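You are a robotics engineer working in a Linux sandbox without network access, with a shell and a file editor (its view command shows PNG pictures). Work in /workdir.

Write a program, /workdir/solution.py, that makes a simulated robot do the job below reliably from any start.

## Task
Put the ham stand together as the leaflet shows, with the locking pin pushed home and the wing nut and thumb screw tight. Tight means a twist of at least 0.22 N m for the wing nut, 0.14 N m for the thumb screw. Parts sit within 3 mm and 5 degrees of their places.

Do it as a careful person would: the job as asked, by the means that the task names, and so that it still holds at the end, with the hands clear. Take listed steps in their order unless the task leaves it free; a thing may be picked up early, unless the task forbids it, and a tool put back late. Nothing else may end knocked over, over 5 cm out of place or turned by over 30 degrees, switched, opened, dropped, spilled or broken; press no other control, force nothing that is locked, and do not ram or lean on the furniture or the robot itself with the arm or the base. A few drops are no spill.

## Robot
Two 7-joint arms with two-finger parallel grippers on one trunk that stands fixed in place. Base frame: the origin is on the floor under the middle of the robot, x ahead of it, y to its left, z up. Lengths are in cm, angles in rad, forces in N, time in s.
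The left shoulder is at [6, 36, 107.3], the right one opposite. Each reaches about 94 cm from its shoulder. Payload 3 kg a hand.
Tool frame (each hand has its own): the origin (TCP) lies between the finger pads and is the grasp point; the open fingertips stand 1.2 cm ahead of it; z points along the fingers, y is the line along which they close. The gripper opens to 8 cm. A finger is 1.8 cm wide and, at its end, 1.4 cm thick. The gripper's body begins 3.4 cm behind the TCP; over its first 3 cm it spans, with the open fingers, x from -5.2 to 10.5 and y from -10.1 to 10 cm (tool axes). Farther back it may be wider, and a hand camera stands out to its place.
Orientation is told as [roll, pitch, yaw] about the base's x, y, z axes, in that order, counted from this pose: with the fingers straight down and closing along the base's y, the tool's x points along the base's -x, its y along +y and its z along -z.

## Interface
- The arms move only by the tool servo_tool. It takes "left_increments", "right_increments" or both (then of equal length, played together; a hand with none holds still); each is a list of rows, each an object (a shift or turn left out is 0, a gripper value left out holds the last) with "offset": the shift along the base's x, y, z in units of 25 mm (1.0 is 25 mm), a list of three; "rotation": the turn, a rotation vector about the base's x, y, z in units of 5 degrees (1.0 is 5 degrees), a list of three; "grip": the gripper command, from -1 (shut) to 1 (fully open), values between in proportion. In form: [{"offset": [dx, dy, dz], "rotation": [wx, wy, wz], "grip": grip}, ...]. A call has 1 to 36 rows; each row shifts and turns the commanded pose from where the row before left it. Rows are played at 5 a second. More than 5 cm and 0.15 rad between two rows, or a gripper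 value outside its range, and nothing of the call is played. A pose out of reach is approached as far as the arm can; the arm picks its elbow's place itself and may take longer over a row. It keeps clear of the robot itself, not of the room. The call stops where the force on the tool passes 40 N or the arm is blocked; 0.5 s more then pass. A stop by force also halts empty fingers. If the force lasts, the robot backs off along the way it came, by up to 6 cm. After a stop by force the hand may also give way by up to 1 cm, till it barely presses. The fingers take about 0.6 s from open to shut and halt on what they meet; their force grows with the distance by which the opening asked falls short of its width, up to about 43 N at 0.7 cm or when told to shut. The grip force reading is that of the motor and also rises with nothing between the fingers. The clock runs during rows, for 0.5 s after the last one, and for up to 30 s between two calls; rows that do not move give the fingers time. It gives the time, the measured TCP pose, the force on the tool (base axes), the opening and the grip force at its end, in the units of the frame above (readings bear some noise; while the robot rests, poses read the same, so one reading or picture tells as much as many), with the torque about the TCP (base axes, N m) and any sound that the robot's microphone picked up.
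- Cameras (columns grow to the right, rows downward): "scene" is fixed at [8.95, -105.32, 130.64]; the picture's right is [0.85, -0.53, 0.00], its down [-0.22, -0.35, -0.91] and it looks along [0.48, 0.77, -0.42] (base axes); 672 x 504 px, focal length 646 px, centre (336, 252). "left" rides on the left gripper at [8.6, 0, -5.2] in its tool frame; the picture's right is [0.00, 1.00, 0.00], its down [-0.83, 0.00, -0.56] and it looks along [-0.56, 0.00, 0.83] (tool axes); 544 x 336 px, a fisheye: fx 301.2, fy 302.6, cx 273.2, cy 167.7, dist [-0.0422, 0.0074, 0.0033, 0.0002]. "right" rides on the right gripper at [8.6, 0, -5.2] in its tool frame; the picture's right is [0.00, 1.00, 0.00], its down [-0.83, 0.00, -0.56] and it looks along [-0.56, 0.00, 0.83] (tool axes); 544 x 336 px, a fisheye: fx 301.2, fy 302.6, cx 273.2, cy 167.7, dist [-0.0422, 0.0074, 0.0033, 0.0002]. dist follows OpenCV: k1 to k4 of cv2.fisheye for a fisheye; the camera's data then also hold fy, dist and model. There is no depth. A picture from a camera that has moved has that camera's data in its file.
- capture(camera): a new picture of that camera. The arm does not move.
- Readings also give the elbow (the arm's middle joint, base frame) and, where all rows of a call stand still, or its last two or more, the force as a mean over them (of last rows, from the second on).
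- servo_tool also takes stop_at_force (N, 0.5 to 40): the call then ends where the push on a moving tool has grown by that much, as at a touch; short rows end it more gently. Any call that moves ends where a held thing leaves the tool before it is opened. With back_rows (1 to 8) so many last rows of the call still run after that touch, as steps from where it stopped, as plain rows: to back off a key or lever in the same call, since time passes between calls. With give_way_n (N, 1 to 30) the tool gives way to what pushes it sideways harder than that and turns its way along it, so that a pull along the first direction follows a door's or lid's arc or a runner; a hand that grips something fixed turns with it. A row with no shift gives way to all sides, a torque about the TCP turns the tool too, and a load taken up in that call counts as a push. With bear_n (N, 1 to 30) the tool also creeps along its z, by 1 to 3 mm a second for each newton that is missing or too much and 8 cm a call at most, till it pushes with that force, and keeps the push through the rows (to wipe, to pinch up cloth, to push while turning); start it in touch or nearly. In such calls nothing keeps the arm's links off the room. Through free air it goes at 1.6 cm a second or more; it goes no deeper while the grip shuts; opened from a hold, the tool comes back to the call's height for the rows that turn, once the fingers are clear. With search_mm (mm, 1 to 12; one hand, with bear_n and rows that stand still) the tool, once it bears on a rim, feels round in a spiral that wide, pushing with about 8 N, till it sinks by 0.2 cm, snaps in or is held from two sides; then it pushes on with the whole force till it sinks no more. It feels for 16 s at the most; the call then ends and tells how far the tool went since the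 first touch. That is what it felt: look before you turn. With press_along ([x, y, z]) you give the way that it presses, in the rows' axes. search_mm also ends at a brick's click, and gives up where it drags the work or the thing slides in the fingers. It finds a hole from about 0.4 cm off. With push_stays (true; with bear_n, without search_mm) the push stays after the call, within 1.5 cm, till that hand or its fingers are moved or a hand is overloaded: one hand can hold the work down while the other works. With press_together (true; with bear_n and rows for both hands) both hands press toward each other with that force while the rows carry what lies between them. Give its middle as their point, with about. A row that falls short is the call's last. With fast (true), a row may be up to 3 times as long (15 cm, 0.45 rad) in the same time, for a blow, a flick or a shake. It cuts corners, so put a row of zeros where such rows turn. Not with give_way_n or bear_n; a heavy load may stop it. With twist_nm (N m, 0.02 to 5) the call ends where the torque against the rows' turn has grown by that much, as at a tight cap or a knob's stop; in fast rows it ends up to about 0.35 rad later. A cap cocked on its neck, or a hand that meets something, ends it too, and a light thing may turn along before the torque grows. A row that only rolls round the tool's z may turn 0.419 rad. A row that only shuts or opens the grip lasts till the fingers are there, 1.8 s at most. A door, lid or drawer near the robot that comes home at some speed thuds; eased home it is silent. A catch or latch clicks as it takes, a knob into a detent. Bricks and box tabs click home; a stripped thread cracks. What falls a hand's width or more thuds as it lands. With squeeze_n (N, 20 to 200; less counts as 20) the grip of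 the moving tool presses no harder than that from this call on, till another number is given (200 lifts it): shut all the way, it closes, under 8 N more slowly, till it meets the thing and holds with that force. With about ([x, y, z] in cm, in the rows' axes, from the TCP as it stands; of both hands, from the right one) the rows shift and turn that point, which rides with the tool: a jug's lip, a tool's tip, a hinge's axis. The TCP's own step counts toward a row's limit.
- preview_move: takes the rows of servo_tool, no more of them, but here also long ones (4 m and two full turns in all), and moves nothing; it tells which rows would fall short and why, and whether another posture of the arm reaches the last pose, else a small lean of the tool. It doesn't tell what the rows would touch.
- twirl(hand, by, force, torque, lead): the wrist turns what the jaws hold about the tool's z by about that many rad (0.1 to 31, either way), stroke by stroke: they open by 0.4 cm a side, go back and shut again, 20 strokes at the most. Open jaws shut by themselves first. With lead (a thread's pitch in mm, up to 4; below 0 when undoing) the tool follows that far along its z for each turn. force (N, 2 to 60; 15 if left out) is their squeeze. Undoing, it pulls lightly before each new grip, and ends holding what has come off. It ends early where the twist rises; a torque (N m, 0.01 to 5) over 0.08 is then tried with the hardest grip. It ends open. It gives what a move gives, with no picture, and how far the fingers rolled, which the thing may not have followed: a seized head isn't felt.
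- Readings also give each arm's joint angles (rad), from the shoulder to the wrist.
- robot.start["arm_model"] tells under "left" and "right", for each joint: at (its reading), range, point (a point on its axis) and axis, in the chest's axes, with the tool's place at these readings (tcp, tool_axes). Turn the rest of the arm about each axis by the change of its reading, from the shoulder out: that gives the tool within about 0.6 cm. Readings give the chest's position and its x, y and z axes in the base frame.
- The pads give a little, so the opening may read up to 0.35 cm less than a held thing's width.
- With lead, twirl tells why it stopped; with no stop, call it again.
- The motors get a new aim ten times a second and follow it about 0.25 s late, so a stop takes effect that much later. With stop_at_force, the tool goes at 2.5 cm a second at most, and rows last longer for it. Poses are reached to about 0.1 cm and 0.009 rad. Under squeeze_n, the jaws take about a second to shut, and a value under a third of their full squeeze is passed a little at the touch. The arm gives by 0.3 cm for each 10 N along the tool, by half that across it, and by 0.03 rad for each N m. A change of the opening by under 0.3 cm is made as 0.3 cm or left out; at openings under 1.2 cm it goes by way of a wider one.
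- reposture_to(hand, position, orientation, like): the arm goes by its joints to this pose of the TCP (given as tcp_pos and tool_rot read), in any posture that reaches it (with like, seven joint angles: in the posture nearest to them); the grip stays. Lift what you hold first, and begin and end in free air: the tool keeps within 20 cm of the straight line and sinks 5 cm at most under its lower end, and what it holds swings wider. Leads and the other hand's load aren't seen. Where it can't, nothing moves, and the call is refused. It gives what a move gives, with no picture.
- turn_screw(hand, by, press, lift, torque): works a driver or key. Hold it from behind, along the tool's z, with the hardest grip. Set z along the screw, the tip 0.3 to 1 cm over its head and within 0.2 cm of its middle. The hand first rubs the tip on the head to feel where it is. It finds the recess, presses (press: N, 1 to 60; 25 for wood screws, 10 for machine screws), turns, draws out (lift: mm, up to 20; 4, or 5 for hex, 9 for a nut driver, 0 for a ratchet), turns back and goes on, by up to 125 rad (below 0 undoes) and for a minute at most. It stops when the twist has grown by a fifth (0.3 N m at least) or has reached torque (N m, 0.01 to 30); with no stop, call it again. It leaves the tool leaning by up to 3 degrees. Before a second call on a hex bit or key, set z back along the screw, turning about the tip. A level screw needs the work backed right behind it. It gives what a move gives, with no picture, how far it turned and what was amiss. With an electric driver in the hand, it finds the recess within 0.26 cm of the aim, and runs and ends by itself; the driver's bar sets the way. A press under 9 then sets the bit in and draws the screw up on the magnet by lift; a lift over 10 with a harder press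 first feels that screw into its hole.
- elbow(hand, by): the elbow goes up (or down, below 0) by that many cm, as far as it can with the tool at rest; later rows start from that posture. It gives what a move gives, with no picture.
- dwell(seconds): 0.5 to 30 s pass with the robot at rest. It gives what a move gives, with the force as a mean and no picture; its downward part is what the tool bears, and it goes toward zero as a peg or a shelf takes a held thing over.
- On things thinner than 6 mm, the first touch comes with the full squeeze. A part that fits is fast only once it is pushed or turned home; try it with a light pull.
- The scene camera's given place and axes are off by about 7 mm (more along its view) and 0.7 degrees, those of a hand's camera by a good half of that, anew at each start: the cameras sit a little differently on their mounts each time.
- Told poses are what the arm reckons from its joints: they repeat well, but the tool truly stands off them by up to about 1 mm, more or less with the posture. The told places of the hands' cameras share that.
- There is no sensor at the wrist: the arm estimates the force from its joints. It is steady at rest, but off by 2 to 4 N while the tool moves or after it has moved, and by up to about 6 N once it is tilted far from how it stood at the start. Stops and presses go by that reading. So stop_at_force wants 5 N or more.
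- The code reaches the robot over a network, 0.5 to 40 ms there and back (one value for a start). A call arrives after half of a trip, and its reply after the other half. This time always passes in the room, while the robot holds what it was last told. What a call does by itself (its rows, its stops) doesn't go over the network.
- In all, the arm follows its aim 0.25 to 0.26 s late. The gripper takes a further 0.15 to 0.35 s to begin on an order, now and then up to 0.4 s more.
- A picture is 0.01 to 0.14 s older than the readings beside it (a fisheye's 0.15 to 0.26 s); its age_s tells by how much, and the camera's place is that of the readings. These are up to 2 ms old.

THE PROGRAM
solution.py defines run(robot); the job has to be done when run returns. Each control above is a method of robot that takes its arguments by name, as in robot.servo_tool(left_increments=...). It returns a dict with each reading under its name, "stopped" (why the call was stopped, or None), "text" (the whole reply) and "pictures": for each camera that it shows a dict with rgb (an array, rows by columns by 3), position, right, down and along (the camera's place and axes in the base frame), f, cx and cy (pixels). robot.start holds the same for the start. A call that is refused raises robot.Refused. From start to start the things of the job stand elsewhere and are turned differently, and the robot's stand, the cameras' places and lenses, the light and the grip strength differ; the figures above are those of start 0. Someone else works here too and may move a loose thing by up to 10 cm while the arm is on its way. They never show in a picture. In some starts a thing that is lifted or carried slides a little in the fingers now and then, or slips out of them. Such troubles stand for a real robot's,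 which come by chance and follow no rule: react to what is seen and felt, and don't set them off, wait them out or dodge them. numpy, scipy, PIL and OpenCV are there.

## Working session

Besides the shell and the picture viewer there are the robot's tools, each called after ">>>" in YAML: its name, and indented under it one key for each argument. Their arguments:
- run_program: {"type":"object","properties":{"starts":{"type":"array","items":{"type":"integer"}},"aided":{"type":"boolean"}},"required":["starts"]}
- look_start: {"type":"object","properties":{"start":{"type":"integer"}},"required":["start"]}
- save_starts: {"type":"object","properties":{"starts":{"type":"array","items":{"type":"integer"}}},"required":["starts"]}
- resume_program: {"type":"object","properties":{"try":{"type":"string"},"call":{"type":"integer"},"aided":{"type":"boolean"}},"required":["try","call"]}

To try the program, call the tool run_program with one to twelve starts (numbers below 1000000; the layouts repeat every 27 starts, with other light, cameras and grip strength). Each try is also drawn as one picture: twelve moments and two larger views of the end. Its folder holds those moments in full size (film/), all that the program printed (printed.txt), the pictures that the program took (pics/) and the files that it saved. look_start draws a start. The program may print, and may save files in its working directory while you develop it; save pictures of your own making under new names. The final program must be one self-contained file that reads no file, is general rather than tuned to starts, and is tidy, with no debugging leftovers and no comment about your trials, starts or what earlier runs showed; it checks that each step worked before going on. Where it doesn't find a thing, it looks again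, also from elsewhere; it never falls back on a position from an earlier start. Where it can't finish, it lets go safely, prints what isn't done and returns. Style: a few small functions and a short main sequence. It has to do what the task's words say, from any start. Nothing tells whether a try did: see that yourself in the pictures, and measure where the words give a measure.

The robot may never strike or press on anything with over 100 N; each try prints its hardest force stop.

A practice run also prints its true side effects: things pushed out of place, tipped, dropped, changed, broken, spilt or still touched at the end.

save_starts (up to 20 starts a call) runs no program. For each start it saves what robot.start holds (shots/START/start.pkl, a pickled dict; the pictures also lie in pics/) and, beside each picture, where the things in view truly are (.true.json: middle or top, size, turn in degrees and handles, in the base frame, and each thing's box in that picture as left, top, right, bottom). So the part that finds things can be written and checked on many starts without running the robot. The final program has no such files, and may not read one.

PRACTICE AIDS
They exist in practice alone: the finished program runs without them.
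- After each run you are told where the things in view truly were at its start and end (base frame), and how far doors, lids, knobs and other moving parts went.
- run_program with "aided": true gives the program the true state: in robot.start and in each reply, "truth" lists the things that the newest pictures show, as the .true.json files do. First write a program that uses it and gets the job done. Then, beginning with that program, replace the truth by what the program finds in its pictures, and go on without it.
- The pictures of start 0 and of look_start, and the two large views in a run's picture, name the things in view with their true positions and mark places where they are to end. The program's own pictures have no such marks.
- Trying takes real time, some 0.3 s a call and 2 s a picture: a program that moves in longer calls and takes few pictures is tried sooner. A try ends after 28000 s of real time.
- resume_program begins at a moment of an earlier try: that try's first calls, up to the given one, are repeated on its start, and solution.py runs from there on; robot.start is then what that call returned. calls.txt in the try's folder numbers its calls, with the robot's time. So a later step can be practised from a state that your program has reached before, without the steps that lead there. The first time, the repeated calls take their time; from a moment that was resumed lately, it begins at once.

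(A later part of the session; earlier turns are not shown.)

```bash
cd /workdir; cat src/b_parts.py src/g_steps.py
```

```text
# ---------------------------------------------------------------- the hand

HAND = [np.vstack([box(-1.9, 1.9, -10.2, 10.2, -3.5, -3.4), box(-3.1, 3.1, -10.2, 10.2, -10, -7.5)]),
        box(-5.4, -3, -1.5, 1.5, -8.6, -4.8), box(7.3, 11, -1.5, 1.5, -8.4, -4.7),
        prism(1, -1.2, 1.2, (3, -10.3), (3, -8.3), (8, -6.3), (8, -8.3))]
FINGER = [box(-.9, .9, 0, 1.4, -.45, 1.25), prism(0, -1, 1, (.3, -.45), (1.4, -.45), (2.6, -2.2), (2.6, -3.4), (.8, -3.4))]
HAND_SOLID, FINGER_SOLID = Solid(HAND), Solid(FINGER)
HAND_SKIN = np.vstack([skin(body, 1.2) for body in HAND])
FINGER_SKIN = np.vstack([skin(body, .5) for body in FINGER])


def fingers(width):
    return [turn(Z, side) @ shift(y=width / 2) for side in (0, 180)]


def hand_points(width):
    return np.vstack([HAND_SKIN] + [carry(finger, FINGER_SKIN) for finger in fingers(width)])


# ---------------------------------------------------------------- the parts

ROUND = 12
SLACK = .8


class Kind(Shape):
    """A part that goes home along its own -z by a stroke and looks alike after one of so many folds about z.

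    A pinch is where the jaws can take it: a point, the line of closing, the width there and a cost;
    a low one may also be taken so far aside, with the pads' corners.  The fingers sink a little deeper into a shallow grasp.
    A rest is a turn after which it lies still on a level top; a small part may also lean in any way.
    The first so many rests are steady enough to put it down in.  A plain part shows nothing but its rim.
    """

    def __init__(self, bodies, hollows=(), fold=1, stroke=0., pinches=(), rests=((X, 0),), steady=1, step=.2, plain=False):
        super().__init__(bodies, hollows, step)
        self.fold, self.stroke, self.steady = fold, stroke, steady
        self.sharp &= not plain
        self.skin = np.vstack([skin(body, .8) for body in bodies])
        self.grasps = [grasp for pinch in pinches for grasp in self.grasps_at(*pinch)]
        self.rests = self.leans = [self.lowered(*rest) for rest in rests]
        if self.radius < 4.8 and len(rests) > 1:
            self.leans = [self.lowered(X, tilt, spin) for tilt in range(0, 181, 20)
                          for spin in range(0, 360 // fold if tilt % 180 else 1, 30)]

    def grasps_at(self, at, across, width, cost, aside=0.):
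        """Tool poses all round a pinch at which the hand stays clear of the rest of the part."""
        points, across = hand_points(width + SLACK), unit(np.array(across))
        places = [(aside, .95), (-aside, .95)] if aside else [(0, .4), (0, .7), (0, .95)][:3 - (0 < abs(across[1]) < .3)]
        for side, angle, (x, lead) in itertools.product((1, -1), range(0, 360, 15), places):
            ahead = turn(across, angle)[:3, :3] @ unit(np.cross(across, np.cross(across, Y if across[2] > .8 else Z)))
            tool = pose(at, np.c_[np.cross(side * across, ahead), side * across, ahead]) @ shift(x, 0, -lead)
            held = carry(inv(tool), self.skin)
            if (self.fold % 2 or across[2] or side > 0) and min(self.depth(carry(tool, points)).min(), HAND_SOLID.depth(held).min()) > .1:
                back = max(3.5, 2.5 - held[abs(held[:, 0]) < 2.2, 2].min())
                yield Grasp(tool, width, back, cost + 2 * lead ** 2, .2 * (lead > .9 and self.radius < 3))

    def lowered(self, axis, tilt, spin=0):
        """The part spun about its z and then tilted, on a level top, with its middle over the origin."""
        at = turn(axis, tilt) @ turn(Z, spin)
        return shift(*-carry(at, self.middle)[:2], -carry(at, self.corners)[:, 2].min()) @ at

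    def headings(self, rests, degrees):
        """The rests, turned in steps to every heading that looks different."""
        poses = []
        for rest in rests:
            arc = 360 / self.fold if abs(rest[2, 2]) > .99 else 360
            count = 1 if arc == 360 / ROUND else int(np.ceil(arc / degrees))
            poses += [turn(Z, yaw) @ rest for yaw in np.arange(count) * arc / count]
        return poses


Grasp = collections.namedtuple('Grasp', 'tool width back cost sink skew blind', defaults=(0, 0, 0))
RING = shift(3.05, 0, 3.72) @ turn(Y, 90)
WING = np.array([(.7, .25), (1.6, .47), (1.96, 1.38), (1.84, 2.28), (1.33, 2.28), (.7, 1.24)])


def tray(x, y, r, z):
    """A flat rectangle with rounded corners."""
    return np.vstack([lathe((r, z), at=shift(a * (x - r), b * (y - r)), n=16) for a in (1, -1) for b in (1, -1)])


BLOCK = Kind([prism(0, -3, 3, (-1.18, 0), (1.41, 0), (1.41, 1.2), (-.38, 4.53), (-1.18, 4.53)), box(-2.48, 2.48, -.69, .69, -1.55, 0)],
             stroke=1.65, pinches=[((0, -.6, 3.7), X, 6, .3), ((0, -.4, 3), X, 6, 0), ((0, -.1, 1.8), X, 6, 0), ((0, .115, .5), Y, 2.6, 1.5)],
             rests=[(X, 0), (X, 90), (X, -118.2), (Y, 90), (Y, -90)], steady=5)
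SPIKE = Kind([lathe((.54, 0), (.54, 1.6)), lathe((1.19, 1.6), (1.19, 2.8), (.5, 3.1)), lathe((.5, 3.1), (.15, 4.6))],
             fold=ROUND, stroke=1.6, pinches=[((0, 0, 2.55), Y, 2.36, 0)], rests=[(X, 0), (X, 68)], step=.15)
DISH = Kind([np.vstack([tray(5.48, 3.48, .75, 2), tray(5.35, 3.35, .65, 0)])], [np.vstack([tray(5.38, 3.38, .7, 2), tray(5.08, 3.05, .45, .12)])],
            fold=2, stroke=.5, pinches=[((0, 0, 1.3), Y, 7, 0), ((3, 0, 1.3), Y, 7, .5), ((-3, 0, 1.3), Y, 7, .5)], step=.3)
UPRIGHT = Kind([box(-2.5, 2.5, -1.5, 1.5, 0, 20), prism(1, -1.5, 1.5, (2.5, 14.07), (7.2, 18.67), (7.2, 20), (2.5, 20)),
                lathe((.31, 20), (.31, 22.13), at=shift(-.6)), lathe((.2, 20), (.2, 20.95), at=shift(2))],
               [lathe((.52, -1.5), (.52, 1.5), at=shift(z=4.2) @ turn(X, 90))], stroke=6, step=.3,
               pinches=[((x, 0, z), Y, 3, 0) for x, z in ((1, 18.8), (-1, 18.8), (4, 18.8), (-1, 15), (-1, 11))]
               + [((0, 0, z), X, 5, 0) for z in (12.5, 9.5)] + [((0, 0, z), X, 5, 1) for z in (6, 2.5)],
               rests=[(X, 0), (X, 90), (X, -90), (Y, -90)], steady=3)
UPRIGHT.grasps += [Grasp(grasp.tool @ turn(X, skew), 3.1, grasp.back, grasp.cost + 5, 0, skew)
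                   for grasp in UPRIGHT.grasps if grasp.tool[2, 2] < -.99 for skew in (-7, 7)]
PIN = Kind([lathe((.3, 0), (.435, .43), (.435, 5.47)), lathe((.8, 5.47), (.99, 6.3), (.99, 9.27), (.69, 9.7))],
           fold=ROUND, stroke=5.5, pinches=[((0, 0, 6.8), Y, 1.96, 0), ((0, 0, 8.7), Y, 1.96, 1)], rests=[(X, 90)], plain=True)
COLLAR = Kind([box(-4.75, 4.75, -1.5, 1.5, 0, .4), lathe((3.31, -1.1), (3.31, 1.1), at=RING, n=48), lathe((.96, 6.8), (.96, 7.9), at=shift(3.05))],
              [lathe((.455, 0), (.455, .4), at=shift(-2.95)), lathe((.35, 0), (.35, .4), at=shift(-.35)),
               lathe((3, -1.1), (3, 1.1), at=RING, n=48), lathe((.43, 6.3), (.43, 7.9), at=shift(3.05))],
              stroke=2.13, pinches=[((3.05, 0, 6.7), X, 2.2, 0), ((3.05, 3.1, 3.72), X, 2.2, .5), ((3.05, -3.1, 3.72), X, 2.2, .5)],
              rests=[(X, 0), (X, 56.4), (X, -56.4), (Y, -132), (Y, 95)])
WASHER = Kind([lathe((1.225, 0), (1.225, .4))], [lathe((.45, 0), (.45, .4))],
              fold=ROUND, stroke=1.73, pinches=[((0, 0, .1), Y, 2.45, 0), ((0, 0, .4), Y, 2.45, 4), ((0, 0, .5), Y, 2.45, 14, .6)], step=.15)
NUT = Kind([lathe((.91, 0), (.755, 1.22))] + [prism(1, -.17, .17, *WING * (side, 1)) for side in (1, -1)], [lathe((.43, 0), (.43, 1.22))],
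           fold=2, stroke=1.33, rests=[(X, 118.9), (X, 0), (X, 97, 13), (X, 97, -13)], steady=4, step=.12,
           pinches=[((0, 0, 1.6), X, 3.94, 0), ((0, 0, 1.35), X, 3.94, .1), ((0, 0, 1.38), X, 3.94, .5, .5),
                    ((0, 0, 1.4), (1, .2, 0), 3.92, 2), ((0, 0, 1.4), (1, -.2, 0), 3.92, 2),
                    ((0, -.47, .84), (0, .483, .875), 1.9, 2), ((0, 0, .8), Z, 1.62, 2), ((.35, 0, 1), Z, 1.85, 4)])
SCREW = Kind([lathe((.37, 0), (.37, 2.42)), lathe((.79, 2.42), (.79, 2.98)), lathe((1.49, 2.98), (1.49, 4.18))],
             fold=ROUND, stroke=2.4, pinches=[((0, 0, 3.55), Y, 2.9, 0), ((0, 0, 1.3), Y, .72, 5)], rests=[(X, 68.6), (X, 180), (X, 96)], steady=2, step=.15, plain=True)
WASHER.leans = [WASHER.lowered(X, tilt) for tilt in (0, 35, 55, 75, 90)]
# Blind grasps cost more on the last carry: the hand's camera sees the washer edge on, or only the pads' corners hold it,
# or the screw's knob hides the shank and the hole that is to take it.
WASHER.grasps = [grasp._replace(blind=12 if grasp.cost > 14 else 3 * (abs(grasp.tool[2, :3] @ (.86, 0, -.52)) < .2)) for grasp in WASHER.grasps]
SCREW.grasps = [grasp._replace(blind=16 * (grasp.tool[2, :3] @ (.52, 0, .86) > -.5)) for grasp in SCREW.grasps]

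BASE = Shape([box(-20, 20, -7.49, 7.49, 0, 2.8), box(-17.2, -9.8, -3.125, 3.125, 2.8, 7)],
             [box(-16.17, -10.83, -1.56, 1.56, 1, 7), box(-5.63, 5.63, -3.64, 3.64, 2.32, 2.8),
              lathe((.54, -3.125), (.54, 3.125), at=shift(-13.5, 0, 5.2) @ turn(X, 90)), lathe((.65, .8), (.65, 2.8), at=shift(12.5))]
             + [box(9.94, 15.06, y - .76, y + .76, 1.1, 2.8) for y in (-4.7, 4.7)], step=.5)
BOARD = Shape([box(-17.5, 17.5, -12.5, 12.5, 0, 1.4), box(-16.1, -8.7, 5.85, 11.15, 1.4, 3.4),
               box(13.35, 15.65, 1.85, 4.15, 1.4, 2.2), box(13.35, 15.65, -4.65, -2.35, 1.4, 2.6),
               box(9.7, 10.45, -9.85, -6.15, 1.4, 2.2), box(11.15, 11.9, -9.85, -6.15, 1.4, 2.2),
               box(3.55, 6.45, -9.95, -9.15, 1.4, 3.2), box(4.35, 5.65, -3.25, -2.35, 1.4, 3.2)],
              [box(-14.98, -9.82, 6.92, 10.08, 1.4, 3.4)]
              + [box(x - 2.53, x + 2.53, 9.15, 10.65, .5, 1.4) for x in (4.5, 12.5)], step=.5)

# Where the board's holders keep their parts.
HOLDERS = {
    'first block': shift(12.5, 9.8, 2.1), 'second block': shift(4.5, 9.8, 2.1), 'spike': shift(14.5, 3, .6),
    'upright': shift(-12.4, 8.5, 1.35), 'pin': shift(5, -1.05, 3.2) @ turn(X, 90), 'washer': shift(10.8, -8, 2.2),
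    'thumb screw': shift(14.5, -3.5, .4),
}

# Name: kind, the part that takes it, and its place in that part's frame; in the leaflet's order.
LEAFLET = {
    'first block': (BLOCK, 'base', shift(12.5, -4.7, 2.83)),
    'second block': (BLOCK, 'base', shift(12.5, 4.7, 2.83) @ turn(Z, 180)),
    'spike': (SPIKE, 'base', shift(12.5, 0, 1.2)),
    'dish': (DISH, 'base', shift(0, 0, 2.32)),
    'upright': (UPRIGHT, 'base', shift(-13.5, 0, 1)),
    'pin': (PIN, 'base', shift(-13.5, 2.33, 5.2) @ turn(X, 90)),
    'collar': (COLLAR, 'upright', shift(2.35, 0, 20)),
    'washer': (WASHER, 'upright', shift(-.6, 0, 20.4)),
    'wing nut': (NUT, 'upright', shift(-.6, 0, 20.8)),
    'thumb screw': (SCREW, 'collar', shift(3.05, 0, 5.5)),
}


# ---------------------------------------------------------------- carrying

# Tool poses with the lowest edge of the shut fingertips at the origin.
TIPS = np.array([turn(Z, yaw) @ turn(Y, tilt) @ DOWN @ shift(.7 * np.sign(tilt), 0, -1.25) for yaw in range(0, 360, 20) for tilt in range(-60, 61, 15)])


def opening(tool, width, things):
    """The opening of the jaws round a width that leaves most room on both sides of the fingers."""
    def tightness(wide):
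        rooms = [clearance(carry(tool, hand_points(wide))[None], [thing], far=1.)[0] for thing in things] + [(wide - width) / 2 - .1]
        return np.exp(-np.array(rooms) / .15).sum() - wide / 100

    return min(np.minimum(8, width + np.array([.6, .8, 1.1, 1.5, 2])), key=tightness)


def level(part):
    """Of the like poses of a lying round part, takes the one whose line of closing is level."""
    axis = part.pose[:3, 2]
    if part.shape.fold == ROUND and abs(axis[2]) < .95:
        across = unit(np.cross(Z, axis))
        part.pose = pose(part.pose[:3, 3], np.c_[np.cross(across, axis), across, axis])


def seize(bench, arm, part, grasp):
    """Shuts the jaws on a part, after a look at it from close by, with the fingertips just clear of what it lies on."""
    arm.aim = part
    arm.shunned.append(part.pose @ grasp.tool)
    things = bench.obstacles(arm)
    arm.grip(opening(part.pose @ grasp.tool, grasp.width, things))
    arm.travel(part.pose @ grasp.tool @ shift(z=-grasp.back), things)
    bench.check(arm, part, on_top(.25, np.degrees(.25 / part.shape.radius)))
    tool = part.pose @ grasp.tool
    bench.approach(arm, tool @ shift(z=-grasp.back))
    arm.move(tool @ shift(z=-2), step=.7)
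    arm.move(tool, step=.5, stop_at_force=10)
    if apart(arm.tool, tool)[0] > .5:
        raise Trouble('the hand met something on its way to the ' + part.name)
    depths = np.arange(-.1, grasp.sink + .01, .05)
    rooms = clearances(tool @ [shift(z=depth) for depth in depths], hand_points(grasp.width), bench.obstacles(arm, part), .2)
    arm.settle(tool @ shift(z=depths[np.argmax(rooms + depths / 4)]))
    arm.grip(0, squeeze_n=200)
    if abs(arm.width + .08 - grasp.width) > .4:
        raise Trouble('the jaws missed the ' + part.name)


def take(bench, leg, part):
    """Takes hold of a part by the grasp of a leg."""
    arm, grasp = leg.arm, leg.grasp
    bench.park(bench.other(arm))
    if arm.swung > 1:
        bench.park(arm)
    part.pose = visit(arm, part.shape, leg.source, [grasp], bench.obstacles(arm, part))[1][0]
    seize(bench, arm, part, grasp)
    arm.held, arm.hold, arm.leg = part, inv(arm.tool) @ part.pose, leg._replace(source=Stop(part.pose, LIFT), grasp=righted(grasp))
    arm.hold[1, 3] -= (arm.hold @ grasp.tool)[1, 3]
    arm.hold = turn(X, grasp.skew) @ arm.hold


def refit_held(bench, arm, views):
    """Refits the held part; it has slid in the jaws only if it then agrees clearly better with the pictures."""
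    shown = sum(view.outline(arm.held, bench.things.values())[3].sum() for view in views)
    best, = bench.measure({arm.held: in_hand(arm, .3)}, views)
    for loose in () if arm.leg.grasp.blind else (1.2, 4):
        least = max(SEEN if arm.held.shape.radius < 3 else FAINT, best + .05 + 8 / (shown + 1))
        score, = bench.measure({arm.held: in_hand(arm, loose)}, views, least)
        best = score if score >= least else best


def pick(bench, leg, part):
    take(bench, leg, part)
    leg.arm.move(shift(*leg.source.way) @ leg.arm.tool, step=.7)
    refit_held(bench, leg.arm, [View(leg.arm)])


def withdraw(bench, arm, part):
    """Opens the jaws and draws the hand back from a part."""
    arm.held = None
    arm.grip(opening(arm.tool, arm.width + .1, bench.obstacles(arm)))
    points = carry(inv(arm.tool) @ part.pose, part.shape.skin)
    arm.move(arm.tool @ shift(z=min(-3.5, points[abs(points[:, 0]) < 2.2, 2].min(initial=0) - 2.5)), step=1)


def align(bench, arm, receiver, place, way):
    """Moves the held part to a way before a place on a receiver, by the look of both; tells that place.

    If the way is level, the other hand's camera looks on from the side, where it has room.
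    """
    part, watchers = arm.held, [arm]
    if abs(unit(way)[2]) < .5:
        with contextlib.suppress(NoWay):
            watchers.append(bench.look(bench.other(arm), part.pose[:3, 3], 18, side=8 * receiver.pose[:3, 0] + 4 * unit(way)).arm)
    for least in (FAINT, 0):
        views = [View(watcher) for watcher in watchers]
        refit_held(bench, arm, views)
        steep, loose = max(.1, -views[0].camera[2, 2]), in_place(receiver)
        if bench.measure({receiver: steep * loose}, views)[0] < least and bench.measure({receiver: 2 * loose}, views, 1)[0] < least:
            raise Trouble('the %s is not where it was' % receiver.name)
        bench.approach(arm, shift(*way) @ receiver.pose @ place @ inv(arm.hold), step=.5)
    return receiver.pose @ place


def hover(bench, arm, stop, receiver, over):
    """Brings the held part so far over a stop and tells where it is to go."""
    place = inv(receiver.pose) @ visit(arm, arm.held.shape, stop, [arm.leg.grasp], bench.obstacles(arm))[1][0]
    bench.travel(arm, shift(*stop.way) @ receiver.pose @ place @ inv(arm.hold))
    return align(bench, arm, receiver, place, unit(stop.way) * (over + .3))


def lower(arm, goal, over):
    """Lowers the held part to a pose, feeling round if it lands on a rim; once it is well in, it may fall the rest of the way."""
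    def height():
        return (arm.held.pose - goal)[2, 3]

    arm.settle(shift(z=over + .2) @ goal @ inv(arm.hold))
    if arm.move(shift(z=-.1) @ goal @ inv(arm.hold), step=.2, stop_at_force=6):
        arm.bear(-Z, 5)
        if height() > max(.15, over - .5):
            arm.bear(-Z, 6, rows=2, search_mm=3)
        if height() > .3:
            arm.move(shift(z=-.1 - height()) @ arm.tool, step=.2, stop_at_force=8)
    if height() > max(.45, .6 * over):
        arm.move(shift(z=over + 1 - height()) @ arm.tool, step=.4)
        raise Trouble('the %s does not go down' % arm.held.name)
    arm.held.pose = goal


def put_down(bench, arm, stop):
    """Leaves the held part at a stop on the board, the base or the table, and sees how it has come to rest."""
    part = arm.held
    top = min((bench.things[name] for name in ('board', 'base')), key=lambda top: clearance(stop.pose[None, None, :3, 3], [top], far=50.))
    if part.name in HOLDERS and apart(stop.pose, top.pose @ HOLDERS[part.name])[0] < .5:
        lower(arm, hover(bench, arm, stop, top, part.shape.stroke), part.shape.stroke)
    else:
        goal = hover(bench, arm, stop, top, .6)
        arm.move(shift(z=-.1) @ goal @ inv(arm.hold), step=.2, stop_at_force=6)
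        part.pose = goal
    withdraw(bench, arm, part)
    if bench.measure({part: spread((.2, .2, .1), np.degrees(.2 / part.shape.radius))}, [View(arm)])[0] < SEEN + .04:
        locate(bench, part, [], [part.pose])


def stops_for(bench, part):
    """Where a part can wait."""
    board, base = bench.things['board'], bench.things['base']
    tops = [(board, [(x, y, 1.4) for x in (-14, -7, 0, 7, 14) for y in (-11, -4, 3)]),
            (base, [(x, y, 2.8) for x in (-18, -8, 0, 8) for y in (-5.6, 5.6)] + [(0, 0, 2.32), (8, 0, 2.8)])]
    return waysides(part.shape, tops, bench.obstacles(None, part))


def move_aside(bench, part, suits):
    """Takes a loose part to a stop far from the base where it suits; tells whether there is one."""
    level(part)
    for stop in sorted(stops_for(bench, part), key=lambda stop: -apart(stop.pose, bench.things['base'].pose)[0]):
        leg = plan(bench.arms, part.shape, Stop(part.pose, LIFT), stop, [], bench.obstacles(None, part), bench.arms)
        if leg.cost < 15 and suits(Thing(part.name, part.shape, stop.pose)):
            pick(bench, leg, part)
            put_down(bench, leg.arm, stop)
            return True
    return False


def make_room(bench, part, target, leg_for, limit):
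    """Moves a loose neighbour away if a part can then be carried at a cost under a limit; tells whether it did."""
    def suits(ghost):
        return clearance(points, [ghost], far=9.)[0] > 8 and leg_for(rest + [ghost]).cost < limit

    points = np.vstack([carry(at, part.shape.skin) for at in (part.pose, target.pose)])[None]
    loose = [bench.things[name] for name in bench.to_do() if name != part.name]
    for other in sorted(loose, key=lambda other: clearance(points, [other], far=30.))[:3]:
        rest = [thing for thing in bench.obstacles(None, part) if thing is not other]
        if leg_for(rest).cost < limit and move_aside(bench, other, suits):
            return True
    return False


def grasp_cost(bench, part):
    """What it costs at least to take a part where it lies."""
    level(part)
    return min(visit(arm, part.shape, Stop(part.pose, LIFT), part.shape.grasps, bench.obstacles(None, part))[0].min() for arm in bench.arms)


def ways_out(bench, part):
    """The free shifts of a part that keep it from the table's edge; first come those that end with room round it, and not over a step."""
    def cost(way):
        crowd = np.mean(clearance((room + foot + way)[:, None], things) < 0)
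        return 60 * crowd + 3 * (clearance((foot + way - .4 * Z)[None], things)[0] > 0) + np.linalg.norm(way) / 4 + 2 * dice.random()

    things, dice = bench.obstacles(None, part), np.random.default_rng(next(bench.rounds))
    points, reach = carry(part.pose, part.shape.skin), part.shape.radius + 2.5
    foot = np.r_[part.middle[:2], points[:, 2].min()][None]
    room = np.vstack([lathe(ring, n=16) for ring in ((reach / 2, .5), (reach, .5), (reach, 2), (4, 6), (7, 10), (7, 20))])
    least, forward = min(0, clearance(points[None] + .3 * Z, things)[0]) - .1, max(.3, carry(inv(bench.first[0]), part.middle)[1] + 12)
    ways = [length * turn(Z, yaw)[:3, 0] for yaw in range(0, 360, 15) for length in (3, 5, 8, 11)]
    return sorted((way for way in ways if -way @ bench.first[0][:3, 1] < forward
                   and clearance(points + .3 * Z + np.linspace(0, way, 20)[:, None], things).min() > least), key=cost)


def dislodge(bench, part):
    """Drags a part out of a crowded spot with the shut fingertips on its top, and finds it again; tells whether there was room for that."""
    points, things = carry(part.pose, part.shape.skin), bench.obstacles(None, part)
    tools = shift(*points[points[:, 2] > points[:, 2].max() - .15].mean(0) + .2 * Z) @ TIPS
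    for way, arm in itertools.product(ways_out(bench, part)[:30], bench.arms):
        costs = np.max([tool_costs(arm, shift(*share * way) @ tools, -SLACK, LIFT, things) for share in np.linspace(0, 1, 4)], 0)
        if costs.min() < 20:
            bench.park(bench.other(arm))
            arm.grip(0)
            bench.travel(arm, shift(*LIFT) @ tools[costs.argmin()])
            arm.move(tools[costs.argmin()], step=.5, stop_at_force=8)
            arm.bear(-Z, 6)
            arm.move(shift(*way) @ arm.tool, step=.4, bear_n=6, press_along=list(-Z))
            arm.move(shift(*LIFT) @ arm.tool, step=.7)
            locate(bench, part, [], [shift(*way) @ part.pose])
            return True
    return False


def fetch(bench, part, target, hands):
    """Gets a part into one of the hands by a grasp that suits its target, with stops on the way if need be; tells the arm."""
    def leg_for(things):
        return plan(bench.arms, part.shape, Stop(part.pose, LIFT), target, stops_for(bench, part), things, hands)

    for _ in range(5):
        level(part)
        leg = leg_for(bench.obstacles(None, part))
        if leg.cost > 25 and make_room(bench, part, target, leg_for, leg.cost - 12):
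            continue
        if not leg.arm:
            if grasp_cost(bench, part) > 7 and dislodge(bench, part):
                continue
            raise Trouble('there is no way to grasp the %s and carry it to its place' % part.name)
        pick(bench, leg, part)
        if leg.target is target:
            return leg.arm
        put_down(bench, leg.arm, leg.target)
    raise Trouble('the %s gets no nearer to its place' % part.name)
```

```bash
cd /workdir; cat src/h_job.py
```

```text
# ---------------------------------------------------------------- the steps

PITCH, THREAD = .125, .8                            # how far the threads lead in a turn, and the screw's in all
BINDING, NUT_TWIST, SCREW_TWIST = .36, .42, .3      # N m
ASTRIDE, WRING = 5.4, 32                            # the opening round the wing nut, and the degrees of a last stroke
# Degrees by which the jaws lag behind the nut's wings, their width then and a cost: behind the wings, on their tips, on the hub.
PURCHASES = [(55, 1.5, 0), (42, 1.5, 0), (23, 3.7, 1), (16, 3.8, 2), (8, 3.9, 12), (80, 1.5, 25), (105, 1.5, 30)]
KEY = shift(-13.5, 0, 6.75)
FAR, NEAR, PLAY = 76.5, -8.75, 8
STUD = [Grasp(shift(-.6, 0, 21.35 + abs(tilt) / 110) @ turn(Z, yaw) @ turn(Y, tilt) @ DOWN, .62, 3.5, abs(tilt) / 10)
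        for yaw in range(0, 360, 30) for tilt in (-15, 0, 15)]
LEANS = [turn(Z, yaw) @ turn(Y, tilt) @ turn(Z, roll) @ DOWN for yaw in range(45, 121, 15) for tilt in (30, 45, 60) for roll in (0, 180)]
PROPS = np.array([shift(-13.5, 3.2 - carry(lean, box(-.9, .9, -1.4, 1.4, 0, 1.25))[:, 1].min(), 6) @ lean for lean in LEANS])


def inspect(bench, arm, part, out=0., pushed=.08):
    """Checks by eye that a part is seated on its receiver, which may have been pushed so far; in doubt, from more sides."""
    views, receiver, nut = [View(arm)], bench.things[LEAFLET[part.name][1]], part.shape is NUT
    loose = spread((.12, .12, .2), (1, 1, 6)) if nut else spread(.15, np.degrees(.1 / part.shape.radius))
    for part.pose in [part.pose] * 3:
        if nut:
            part.pose = max([(bench.measure({part: loose}, views)[0], part.pose) for part.pose in part.pose @ turns(24)[:12]], key=first_of)[1]
        score, _ = bench.measure({part: loose, receiver: on_top(pushed, 4 * pushed)}, views)
        if score > (SURE + .04 - .04 * len(views) if nut else SEEN) and seated(bench, part, out):
            return
        if len(views) < 3:
            views.append(bench.look(arm, part.middle, 14 + part.shape.radius, views))
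    raise Trouble('the %s is not in its place' % part.name)


def target_of(bench, part):
    """The stop at which a part is let go: its place, but the washer falls the last bit down its stud."""
    kind, goal = part.shape, place_of(bench, part)
    return Stop(goal @ shift(z=.35 * (kind is WASHER)), goal[:3, 2] * (kind.stroke + 1.2), 0, 2 * ROUND if kind is NUT else None, True)


def offer(bench, part, hands=None):
    """Brings a part before its place; tells the arm and the place."""
    target = target_of(bench, part)
    arm = fetch(bench, part, target, hands or bench.arms)
    return arm, hover(bench, arm, target, bench.things[LEAFLET[part.name][1]], part.shape.stroke)


def stand_in(bench, part):
    """Stands a part in or on the part that takes it."""
    if not seated(bench, part):
        arm, goal = offer(bench, part)
        lower(arm, goal, part.shape.stroke)
        part.pose = goal @ shift(z=(inv(goal) @ place_of(bench, part))[2, 3])
        withdraw(bench, arm, part)
        inspect(bench, arm, part)


def base_path(bench):
    """Poses by which the base slides to the table's near edge if it stands far off, or with its socket by the leaflet."""
    base = bench.things['base'].pose
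    board = flat(bench.first[0], base[2, 3])
    backward = base[:3, 0] @ board[:3, 0] < 0
    goal = board @ shift(38.4 if backward else 40, NEAR) @ turn(Z, 178.5 if backward else 1.5)
    far, step = np.linalg.norm((base @ KEY)[:2, 3] - bench.arms[1].chain.points[0, :2]) > FAR, gap(base, goal)
    if 'upright' in bench.done or bench.slides > 1 or not (far or backward) or apart(base @ KEY, goal @ KEY)[0] < 1.3:
        return []
    return [nudge(base, k * step) for k in np.linspace(0, 1, int(np.linalg.norm(step * (1, 1, 0, 0, 0, 20)) / .7) + 2)]


def slide_base(bench, path):
    """Slides the base along a path with the right fingers as a key in its socket; the left camera sees how it lags.

    The key is turned ahead by its play, and it is shut before it comes out, lest the base should hang on it.
    """
    def key(lag=0.):
        return KEY @ turn(Z, yaw + lag) @ DOWN

    base, (watcher, arm) = bench.things['base'], bench.arms
    swept = [Thing('base', BASE, at) for at in path[1:]]
    for part in [bench.things[name] for name in bench.to_do()]:
        if clearance(carry(part.pose, part.shape.skin)[None], swept)[0] < .5 and clearance(carry(part.pose, part.shape.skin)[None], [base])[0] > .3:
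            move_aside(bench, part, lambda ghost: clearance(carry(ghost.pose, ghost.shape.skin)[None], swept)[0] > 2)
    yaw = min((90, -90), key=lambda yaw: arm.chain.solve(path @ KEY @ turn(Z, yaw) @ DOWN)[1].max())
    lag = PLAY * np.sign((inv(path[0] @ KEY) @ path[-1] @ KEY)[1, 3])
    bench.park(arm)
    bench.travel(watcher, bench.first[0] @ shift(-2, -14, 34) @ DOWN)
    arm.grip(2)
    bench.travel(arm, shift(z=4) @ base.pose @ key())
    bench.check(arm, base, on_top())
    arm.move(shift(z=2) @ base.pose @ key(), step=.5)
    try:
        if arm.move(base.pose @ key(), step=.3, stop_at_force=8):
            raise Trouble('the fingers do not go into the socket')
        for piece in np.array_split(np.array(path[1:] + path[-1:] * 8), len(path) // 8 + 2):
            stopped = arm.follow(between([arm.tool, *piece @ key(lag)], .7))
            views, found = [View(watcher)], []
            for guess in range(-24, 25, 6):
                base.pose = flat(arm.tool @ inv(key(guess)), base.pose[2, 3])
                found.append((bench.measure({base: on_top(.7, 3)}, views)[0], base.pose))
            score, base.pose = max(found, key=first_of)
            if stopped or score < SEEN:
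                raise Trouble('the base does not slide')
            lag = heading(arm.tool @ inv(base.pose @ key()))
        bench.slides += 1
    finally:
        arm.grip(0)
        arm.move(shift(z=4) @ arm.tool, step=.7)


def cornered(bench, part):
    """Whether a small part lies so close before the board that the jaws can hardly take it, and the board can still give way."""
    board = bench.things['board'].pose
    x, y, _ = carry(inv(board), part.middle)
    return part.shape.radius < 3 and abs(x) < 21 and y < -12.5 and (inv(bench.first[0]) @ board)[1, 3] < 1 and grasp_cost(bench, part) > 7


def shove_board(bench):
    """Pushes the board back a little with both open fingers on its front edge."""
    board = bench.things['board'].pose
    tools = np.array([board @ shift(x, -14, 1.65) @ turn(Z, yaw) @ DOWN for x in range(-4, 4) for yaw in (90, -90)])
    costs = [tool_costs(arm, tools, 8 - SLACK, LIFT, bench.obstacles()) + abs(carry(inv(board), tools[:, :3, 3])[:, 0] + 1) for arm in bench.arms]
    side, best = np.unravel_index(np.argmin(costs), np.shape(costs))
    arm, tool = bench.arms[side], tools[best]
    bench.park(bench.other(arm))
    arm.grip(8)
    bench.travel(arm, shift(*LIFT) @ tool)
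    if not arm.move(tool, step=.5, stop_at_force=8):
        arm.move(shift(*2.8 * board[:3, 1]) @ tool, step=.1, stop_at_force=20)
    arm.move(shift(*LIFT - .3 * board[:3, 1]) @ arm.tool, step=.7)


def push_home(bench, arm, pin, firmly):
    """Pushes the held pin along its hole, ever harder and at last firmly; where it meets the rim, it tries again a little aside."""
    base, place = bench.things['base'], like_place(bench, pin)
    for most, aside in itertools.product((19, 24), (Z / 4, X / 4, -X / 4, -Z / 4, 0 * Z)):
        for force in (10, 15, 19, 24, 28):
            left = [np.inf, offset(bench, pin)[0]]
            while -1.5 < left[-1] < left[-2] - .25 and (force <= most or left[-1] < 4.2):
                arm.bear(-place_of(bench, pin)[:3, 2], force, rows=6)
                left.append(offset(bench, pin)[0])
            if left[-1] < .2 and force >= firmly:
                return
        if offset(bench, pin)[0] < 4.2:
            return
        arm.settle(base.pose @ shift(*aside) @ place @ shift(z=PIN.stroke + .6) @ inv(arm.hold))
    arm.move(base.pose @ place @ shift(z=PIN.stroke + 1.5) @ inv(arm.hold), step=.3)
    raise Trouble('the pin does not go in')


def brace(bench, arm, keep_out):
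    """Holds the stand against the pin's push: down by the upright's stud, or else with shut fingers behind the socket.

    Tells whether the hand presses down.
    """
    upright, things = bench.things['upright'], bench.obstacles(arm) + [keep_out]
    costs, _ = visit(arm, UPRIGHT, Stop(upright.pose, LIFT), STUD, things)
    if costs.min() < 30:
        seize(bench, arm, upright, STUD[costs.argmin()])
        arm.bear(-Z, 20, rows=10, push_stays=True)
        return True
    tools = bench.things['base'].pose @ PROPS
    costs = tool_costs(arm, shift(*.3 * upright.pose[:3, 1]) @ tools, -SLACK, LIFT / 2, things)
    if np.isinf(costs.min()):
        raise Trouble('the %s hand has no room to hold the stand' % arm.side)
    arm.grip(0)
    bench.travel(arm, tools[costs.argmin()] @ shift(z=-BACK))
    arm.move(tools[costs.argmin()], step=.3, stop_at_force=7)
    return False


def lock(bench, pin):
    """Pushes the pin home with the hand on the socket's side while the other one holds the stand down."""
    if seated(bench, pin, -.1):
        return
    arm, helper = bench.arms[::1 if bench.things['base'].pose[1, 0] < 0 else -1]
    if seated(bench, pin, PIN.stroke - 1):
        level(pin)
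        leg = plan([arm], PIN, Stop(pin.pose, Z / 10), Stop(place_of(bench, pin), Z / 10), [], bench.obstacles(None, pin), [arm])
        if not leg.arm:
            raise Trouble('there is no way to grasp the pin')
        take(bench, leg, pin)
    else:
        _, goal = offer(bench, pin, [arm])
        arm.move(goal @ shift(z=PIN.stroke - .3) @ inv(arm.hold), step=.2, stop_at_force=6)
    pressing = brace(bench, helper, arm.body(bench.things['base'].pose @ like_place(bench, pin) @ inv(arm.hold)))
    push_home(bench, arm, pin, 19 if pressing else 28)
    withdraw(bench, arm, pin)
    if pressing:
        helper.bear(-Z, 2, rows=4)
    withdraw(bench, helper, bench.things['upright'])
    pin.pose = pin.pose @ shift(z=max(0, -offset(bench, pin)[0]))
    inspect(bench, helper, pin, -.04, .25 if pressing else .4)


def leave_on_thread(bench, arm, part, out):
    """Lets the held part go only if it bears on its thread, no farther out than so much."""
    arm.bear(-Z, 5, rows=10)
    if offset(bench, part)[0] > out + .1:
        arm.bear(-Z, 6, rows=2, search_mm=3)
    if not .3 < offset(bench, part)[0] < out + .4:
        arm.move(shift(z=part.shape.stroke + 1 - offset(bench, part)[0]) @ arm.tool, step=.4)
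        raise Trouble('the %s does not meet its thread' % part.name)
    withdraw(bench, arm, part)
    inspect(bench, arm, part, out)


def turning_room(bench, part, reach, leans, counts):
    """The arm that can best turn a part from above, its tool's pose on the seat as a stroke begins, and the stroke in degrees."""
    options = []
    for arm, lean in itertools.product(bench.arms, leans):
        tools = np.array([shift(z=reach) @ turn(Z, -yaw) @ turn(Y, lean) @ DOWN for yaw in range(0, 360, 10)])
        costs = tool_costs(arm, place_of(bench, part) @ tools, part.shape.grasps[0].width + .7, Z * part.shape.stroke, bench.obstacles(None, part))
        for first, count in itertools.product(range(len(tools)), counts):
            options.append((np.roll(costs, -first)[:count + 1].max() + 25 / count + abs(lean) / 4, arm, tools[first], 10 * count))
    cost, *best = min(options, key=first_of)
    if np.isinf(cost):
        raise Trouble('no hand has room to turn the ' + part.name)
    return best


def straddle(bench, arm, part, first, width):
    """Brings the open jaws round a part that stands on its thread."""
    def tool():
        return place_of(bench, part) @ shift(z=max(0, offset(bench, part)[0])) @ first

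    receiver = bench.things[LEAFLET[part.name][1]]
    bench.park(bench.other(arm))
    arm.grip(width)
    bench.travel(arm, tool() @ shift(z=-3))
    bench.check(arm, receiver, in_place(receiver))
    bench.approach(arm, tool(), step=.7)
    return tool


def wring(arm, torque):
    """Shuts the jaws and turns on in small steps; tells whether the twist has got up to a torque, or has long stayed close to it."""
    idle, twists = arm.twist(4), [0]
    arm.grip(0, squeeze_n=200)
    while arm.width > 1 and len(twists) * 4 <= WRING and min(twists[-2:]) < torque and not arm.roll(4):
        twists.append(arm.twist(2) - idle)
    return min(twists[-2:]) >= torque or np.convolve(twists, np.ones(3) / 3).max() > .78 * torque


def run_down(bench, nut):
    """Turns the wing nut down its stud, stroke by stroke, till it binds or should have."""
    arm, first, arc = turning_room(bench, nut, 1.7, (0, 10, -10), (6, 8, 10))
    tool, left, stopped = straddle(bench, arm, nut, first, ASTRIDE), offset(bench, nut)[0], ''
    while left > -.2 and (not stopped or 'left the tool' in stopped):
        stopped = arm.roll(arc, [jaws(0)], squeeze_n=34, twist_nm=BINDING)
        turned = heading(tool() @ inv(arm.tool))
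        left -= PITCH * max(turned, 20) / 360
        nut.pose = place_of(bench, nut) @ shift(z=max(left, 0))
        arm.roll(-turned, [jaws(ASTRIDE)], [row_for(nudge(arm.tool, np.r_[0 * Z, np.radians(turned) * Z]), tool())])
    withdraw(bench, arm, nut)
    inspect(bench, arm, nut, NUT.stroke - .2)


def tighten(bench, nut):
    """Takes the wing nut where the jaws have the best purchase on it, leaning away from the collar if need be, and wrings it."""
    place, things = place_of(bench, nut), bench.obstacles(None, nut)
    spin, options = heading(inv(place) @ nut.pose), []
    for arm, (lag, width, cost) in itertools.product(bench.arms, PURCHASES):
        tools = np.array([shift(z=1) @ turn(Z, spin + side + lag) @ turn(Y, lean) @ turn(X, cant) @ DOWN @ shift(z=-.7)
                          for side in (90, -90) for lean in range(-30, 31, 10) for cant in (-12, 0, 12)])
        costs = np.max([tool_costs(arm, place @ turn(Z, -yaw) @ tools, wide - SLACK, Z / 10, things)
                        for yaw, wide in ((0, ASTRIDE), (0, width), (WRING, width), (WRING, ASTRIDE))], 0)
        options += zip(costs + cost + 6 * np.arccos(-tools[:, 2, 2].clip(-1, 1)), itertools.repeat(arm), tools)
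    cost, arm, first = min(options, key=first_of)
    if np.isinf(cost):
        raise Trouble('no hand has room to tighten the wing nut')
    arm.shunned.append(straddle(bench, arm, nut, first, ASTRIDE)())
    tight = wring(arm, NUT_TWIST)
    arm.grip(ASTRIDE)
    withdraw(bench, arm, nut)
    inspect(bench, arm, nut, .15 if tight else NUT.stroke - .2)
    return tight


def spin_on(bench, nut):
    """Sets the wing nut on the stud and turns it down till it is tight."""
    if not seated(bench, nut, NUT.stroke - .2):
        arm, goal = offer(bench, nut)
        arm.settle(goal @ shift(z=NUT.stroke + .2) @ inv(arm.hold))
        leave_on_thread(bench, arm, nut, NUT.stroke - .2)
    for _ in range(5):
        run_down(bench, nut)
        if seated(bench, nut, .15) and (tighten(bench, nut) or tighten(bench, nut)):
            return
    raise Trouble('the wing nut does not get tight')


def drive_in(bench, screw):
    """Stands the thumb screw in the collar's boss and turns it down till it is tight."""
    def twirl():
        stopped = arm.note(arm.robot.twirl(hand=arm.side, by=31, force=20, torque=SCREW_TWIST, lead=10 * PITCH))['stopped']
        arm.roll(min(0, arm.wrist_room()[1] - WRING - 10))
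        return stopped

    if not seated(bench, screw, THREAD + .3):
        arm, goal = offer(bench, screw)
        lower(arm, goal @ shift(z=THREAD), SCREW.stroke - THREAD)
        leave_on_thread(bench, arm, screw, THREAD + .3)
    arm, first, _ = turning_room(bench, screw, 3.6, (0,), (20,))
    straddle(bench, arm, screw, first @ turn(Z, 100), 4.2)
    if not any(twirl() and wring(arm, SCREW_TWIST) for _ in range(8)):
        raise Trouble('the thumb screw does not get tight')
    screw.pose = place_of(bench, screw)
    withdraw(bench, arm, screw)
    inspect(bench, arm, screw)


STEPS = {PIN: lock, NUT: spin_on, SCREW: drive_in}


# ---------------------------------------------------------------- the job

ATTEMPTS = 7


def shed(bench, arm):
    """Puts what a hand holds back where it was, or else down at a free stop, or else just down."""
    part, grasp = arm.held, arm.leg.grasp._replace(tool=inv(arm.hold))
    arm.leg = arm.leg._replace(grasp=grasp)
    stops = (stop for stop in [arm.leg.source] + stops_for(bench, part)
             if visit(arm, part.shape, stop, [grasp], bench.obstacles(arm))[0][0] < np.inf)
    for stop in itertools.islice(stops, 3):
        with contextlib.suppress(Trouble):
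            put_down(bench, arm, stop)
        if not arm.held:
            return
    with contextlib.suppress(NoWay):
        bench.travel(arm, shift(*LIFT) @ arm.leg.source.pose @ inv(arm.hold))
    arm.move(shift(z=TABLE - carry(part.pose, part.shape.corners)[:, 2].min()) @ arm.tool, step=.3, stop_at_force=6)


def let_go(bench):
    """After trouble: frees the hands and draws them back."""
    for arm in sorted(bench.arms, key=lambda arm: bool(arm.held)):
        with contextlib.suppress(Trouble, arm.robot.Refused):
            if arm.held and not seated(bench, arm.held, max(0, arm.held.shape.stroke - 1)):
                shed(bench, arm)
        arm.held = None
        if arm.tool[2, 3] < TABLE + 34:
            arm.grip(opening(arm.tool, arm.width, bench.known.values()))
            arm.move(arm.tool @ shift(z=-3.5), step=.7, stop_at_force=15)
    bench.park_both()


def install(bench, name):
    STEPS.get(LEAFLET[name][0], stand_in)(bench, bench.things[name])
    bench.done.append(name)
    for arm in bench.arms:
        arm.shunned.clear()


def work(bench, doubted):
    """Looks at everything and does what is left; tells whether nothing was."""
    take_stock(bench, doubted)
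    left, path = bench.to_do(), base_path(bench)
    if path:
        return slide_base(bench, path)
    for name in left:
        if cornered(bench, bench.things[name]):
            return shove_board(bench)
        install(bench, name)
    return not left


def run(robot):
    bench, rounds, doubted = Bench(robot), collections.Counter(), None
    while rounds[len(bench.done)] < ATTEMPTS:
        rounds[len(bench.done)] += 1
        try:
            if work(bench, doubted):
                break
            doubted = None
        except (Trouble, robot.Refused) as trouble:
            print('Trouble:', trouble)
            doubted = next(iter(bench.to_do()), None)
            let_go(bench)
    bench.park_both()
    print('Not done: ' + ', '.join(bench.to_do()) if bench.to_do() else 'The ham stand is together.')
```

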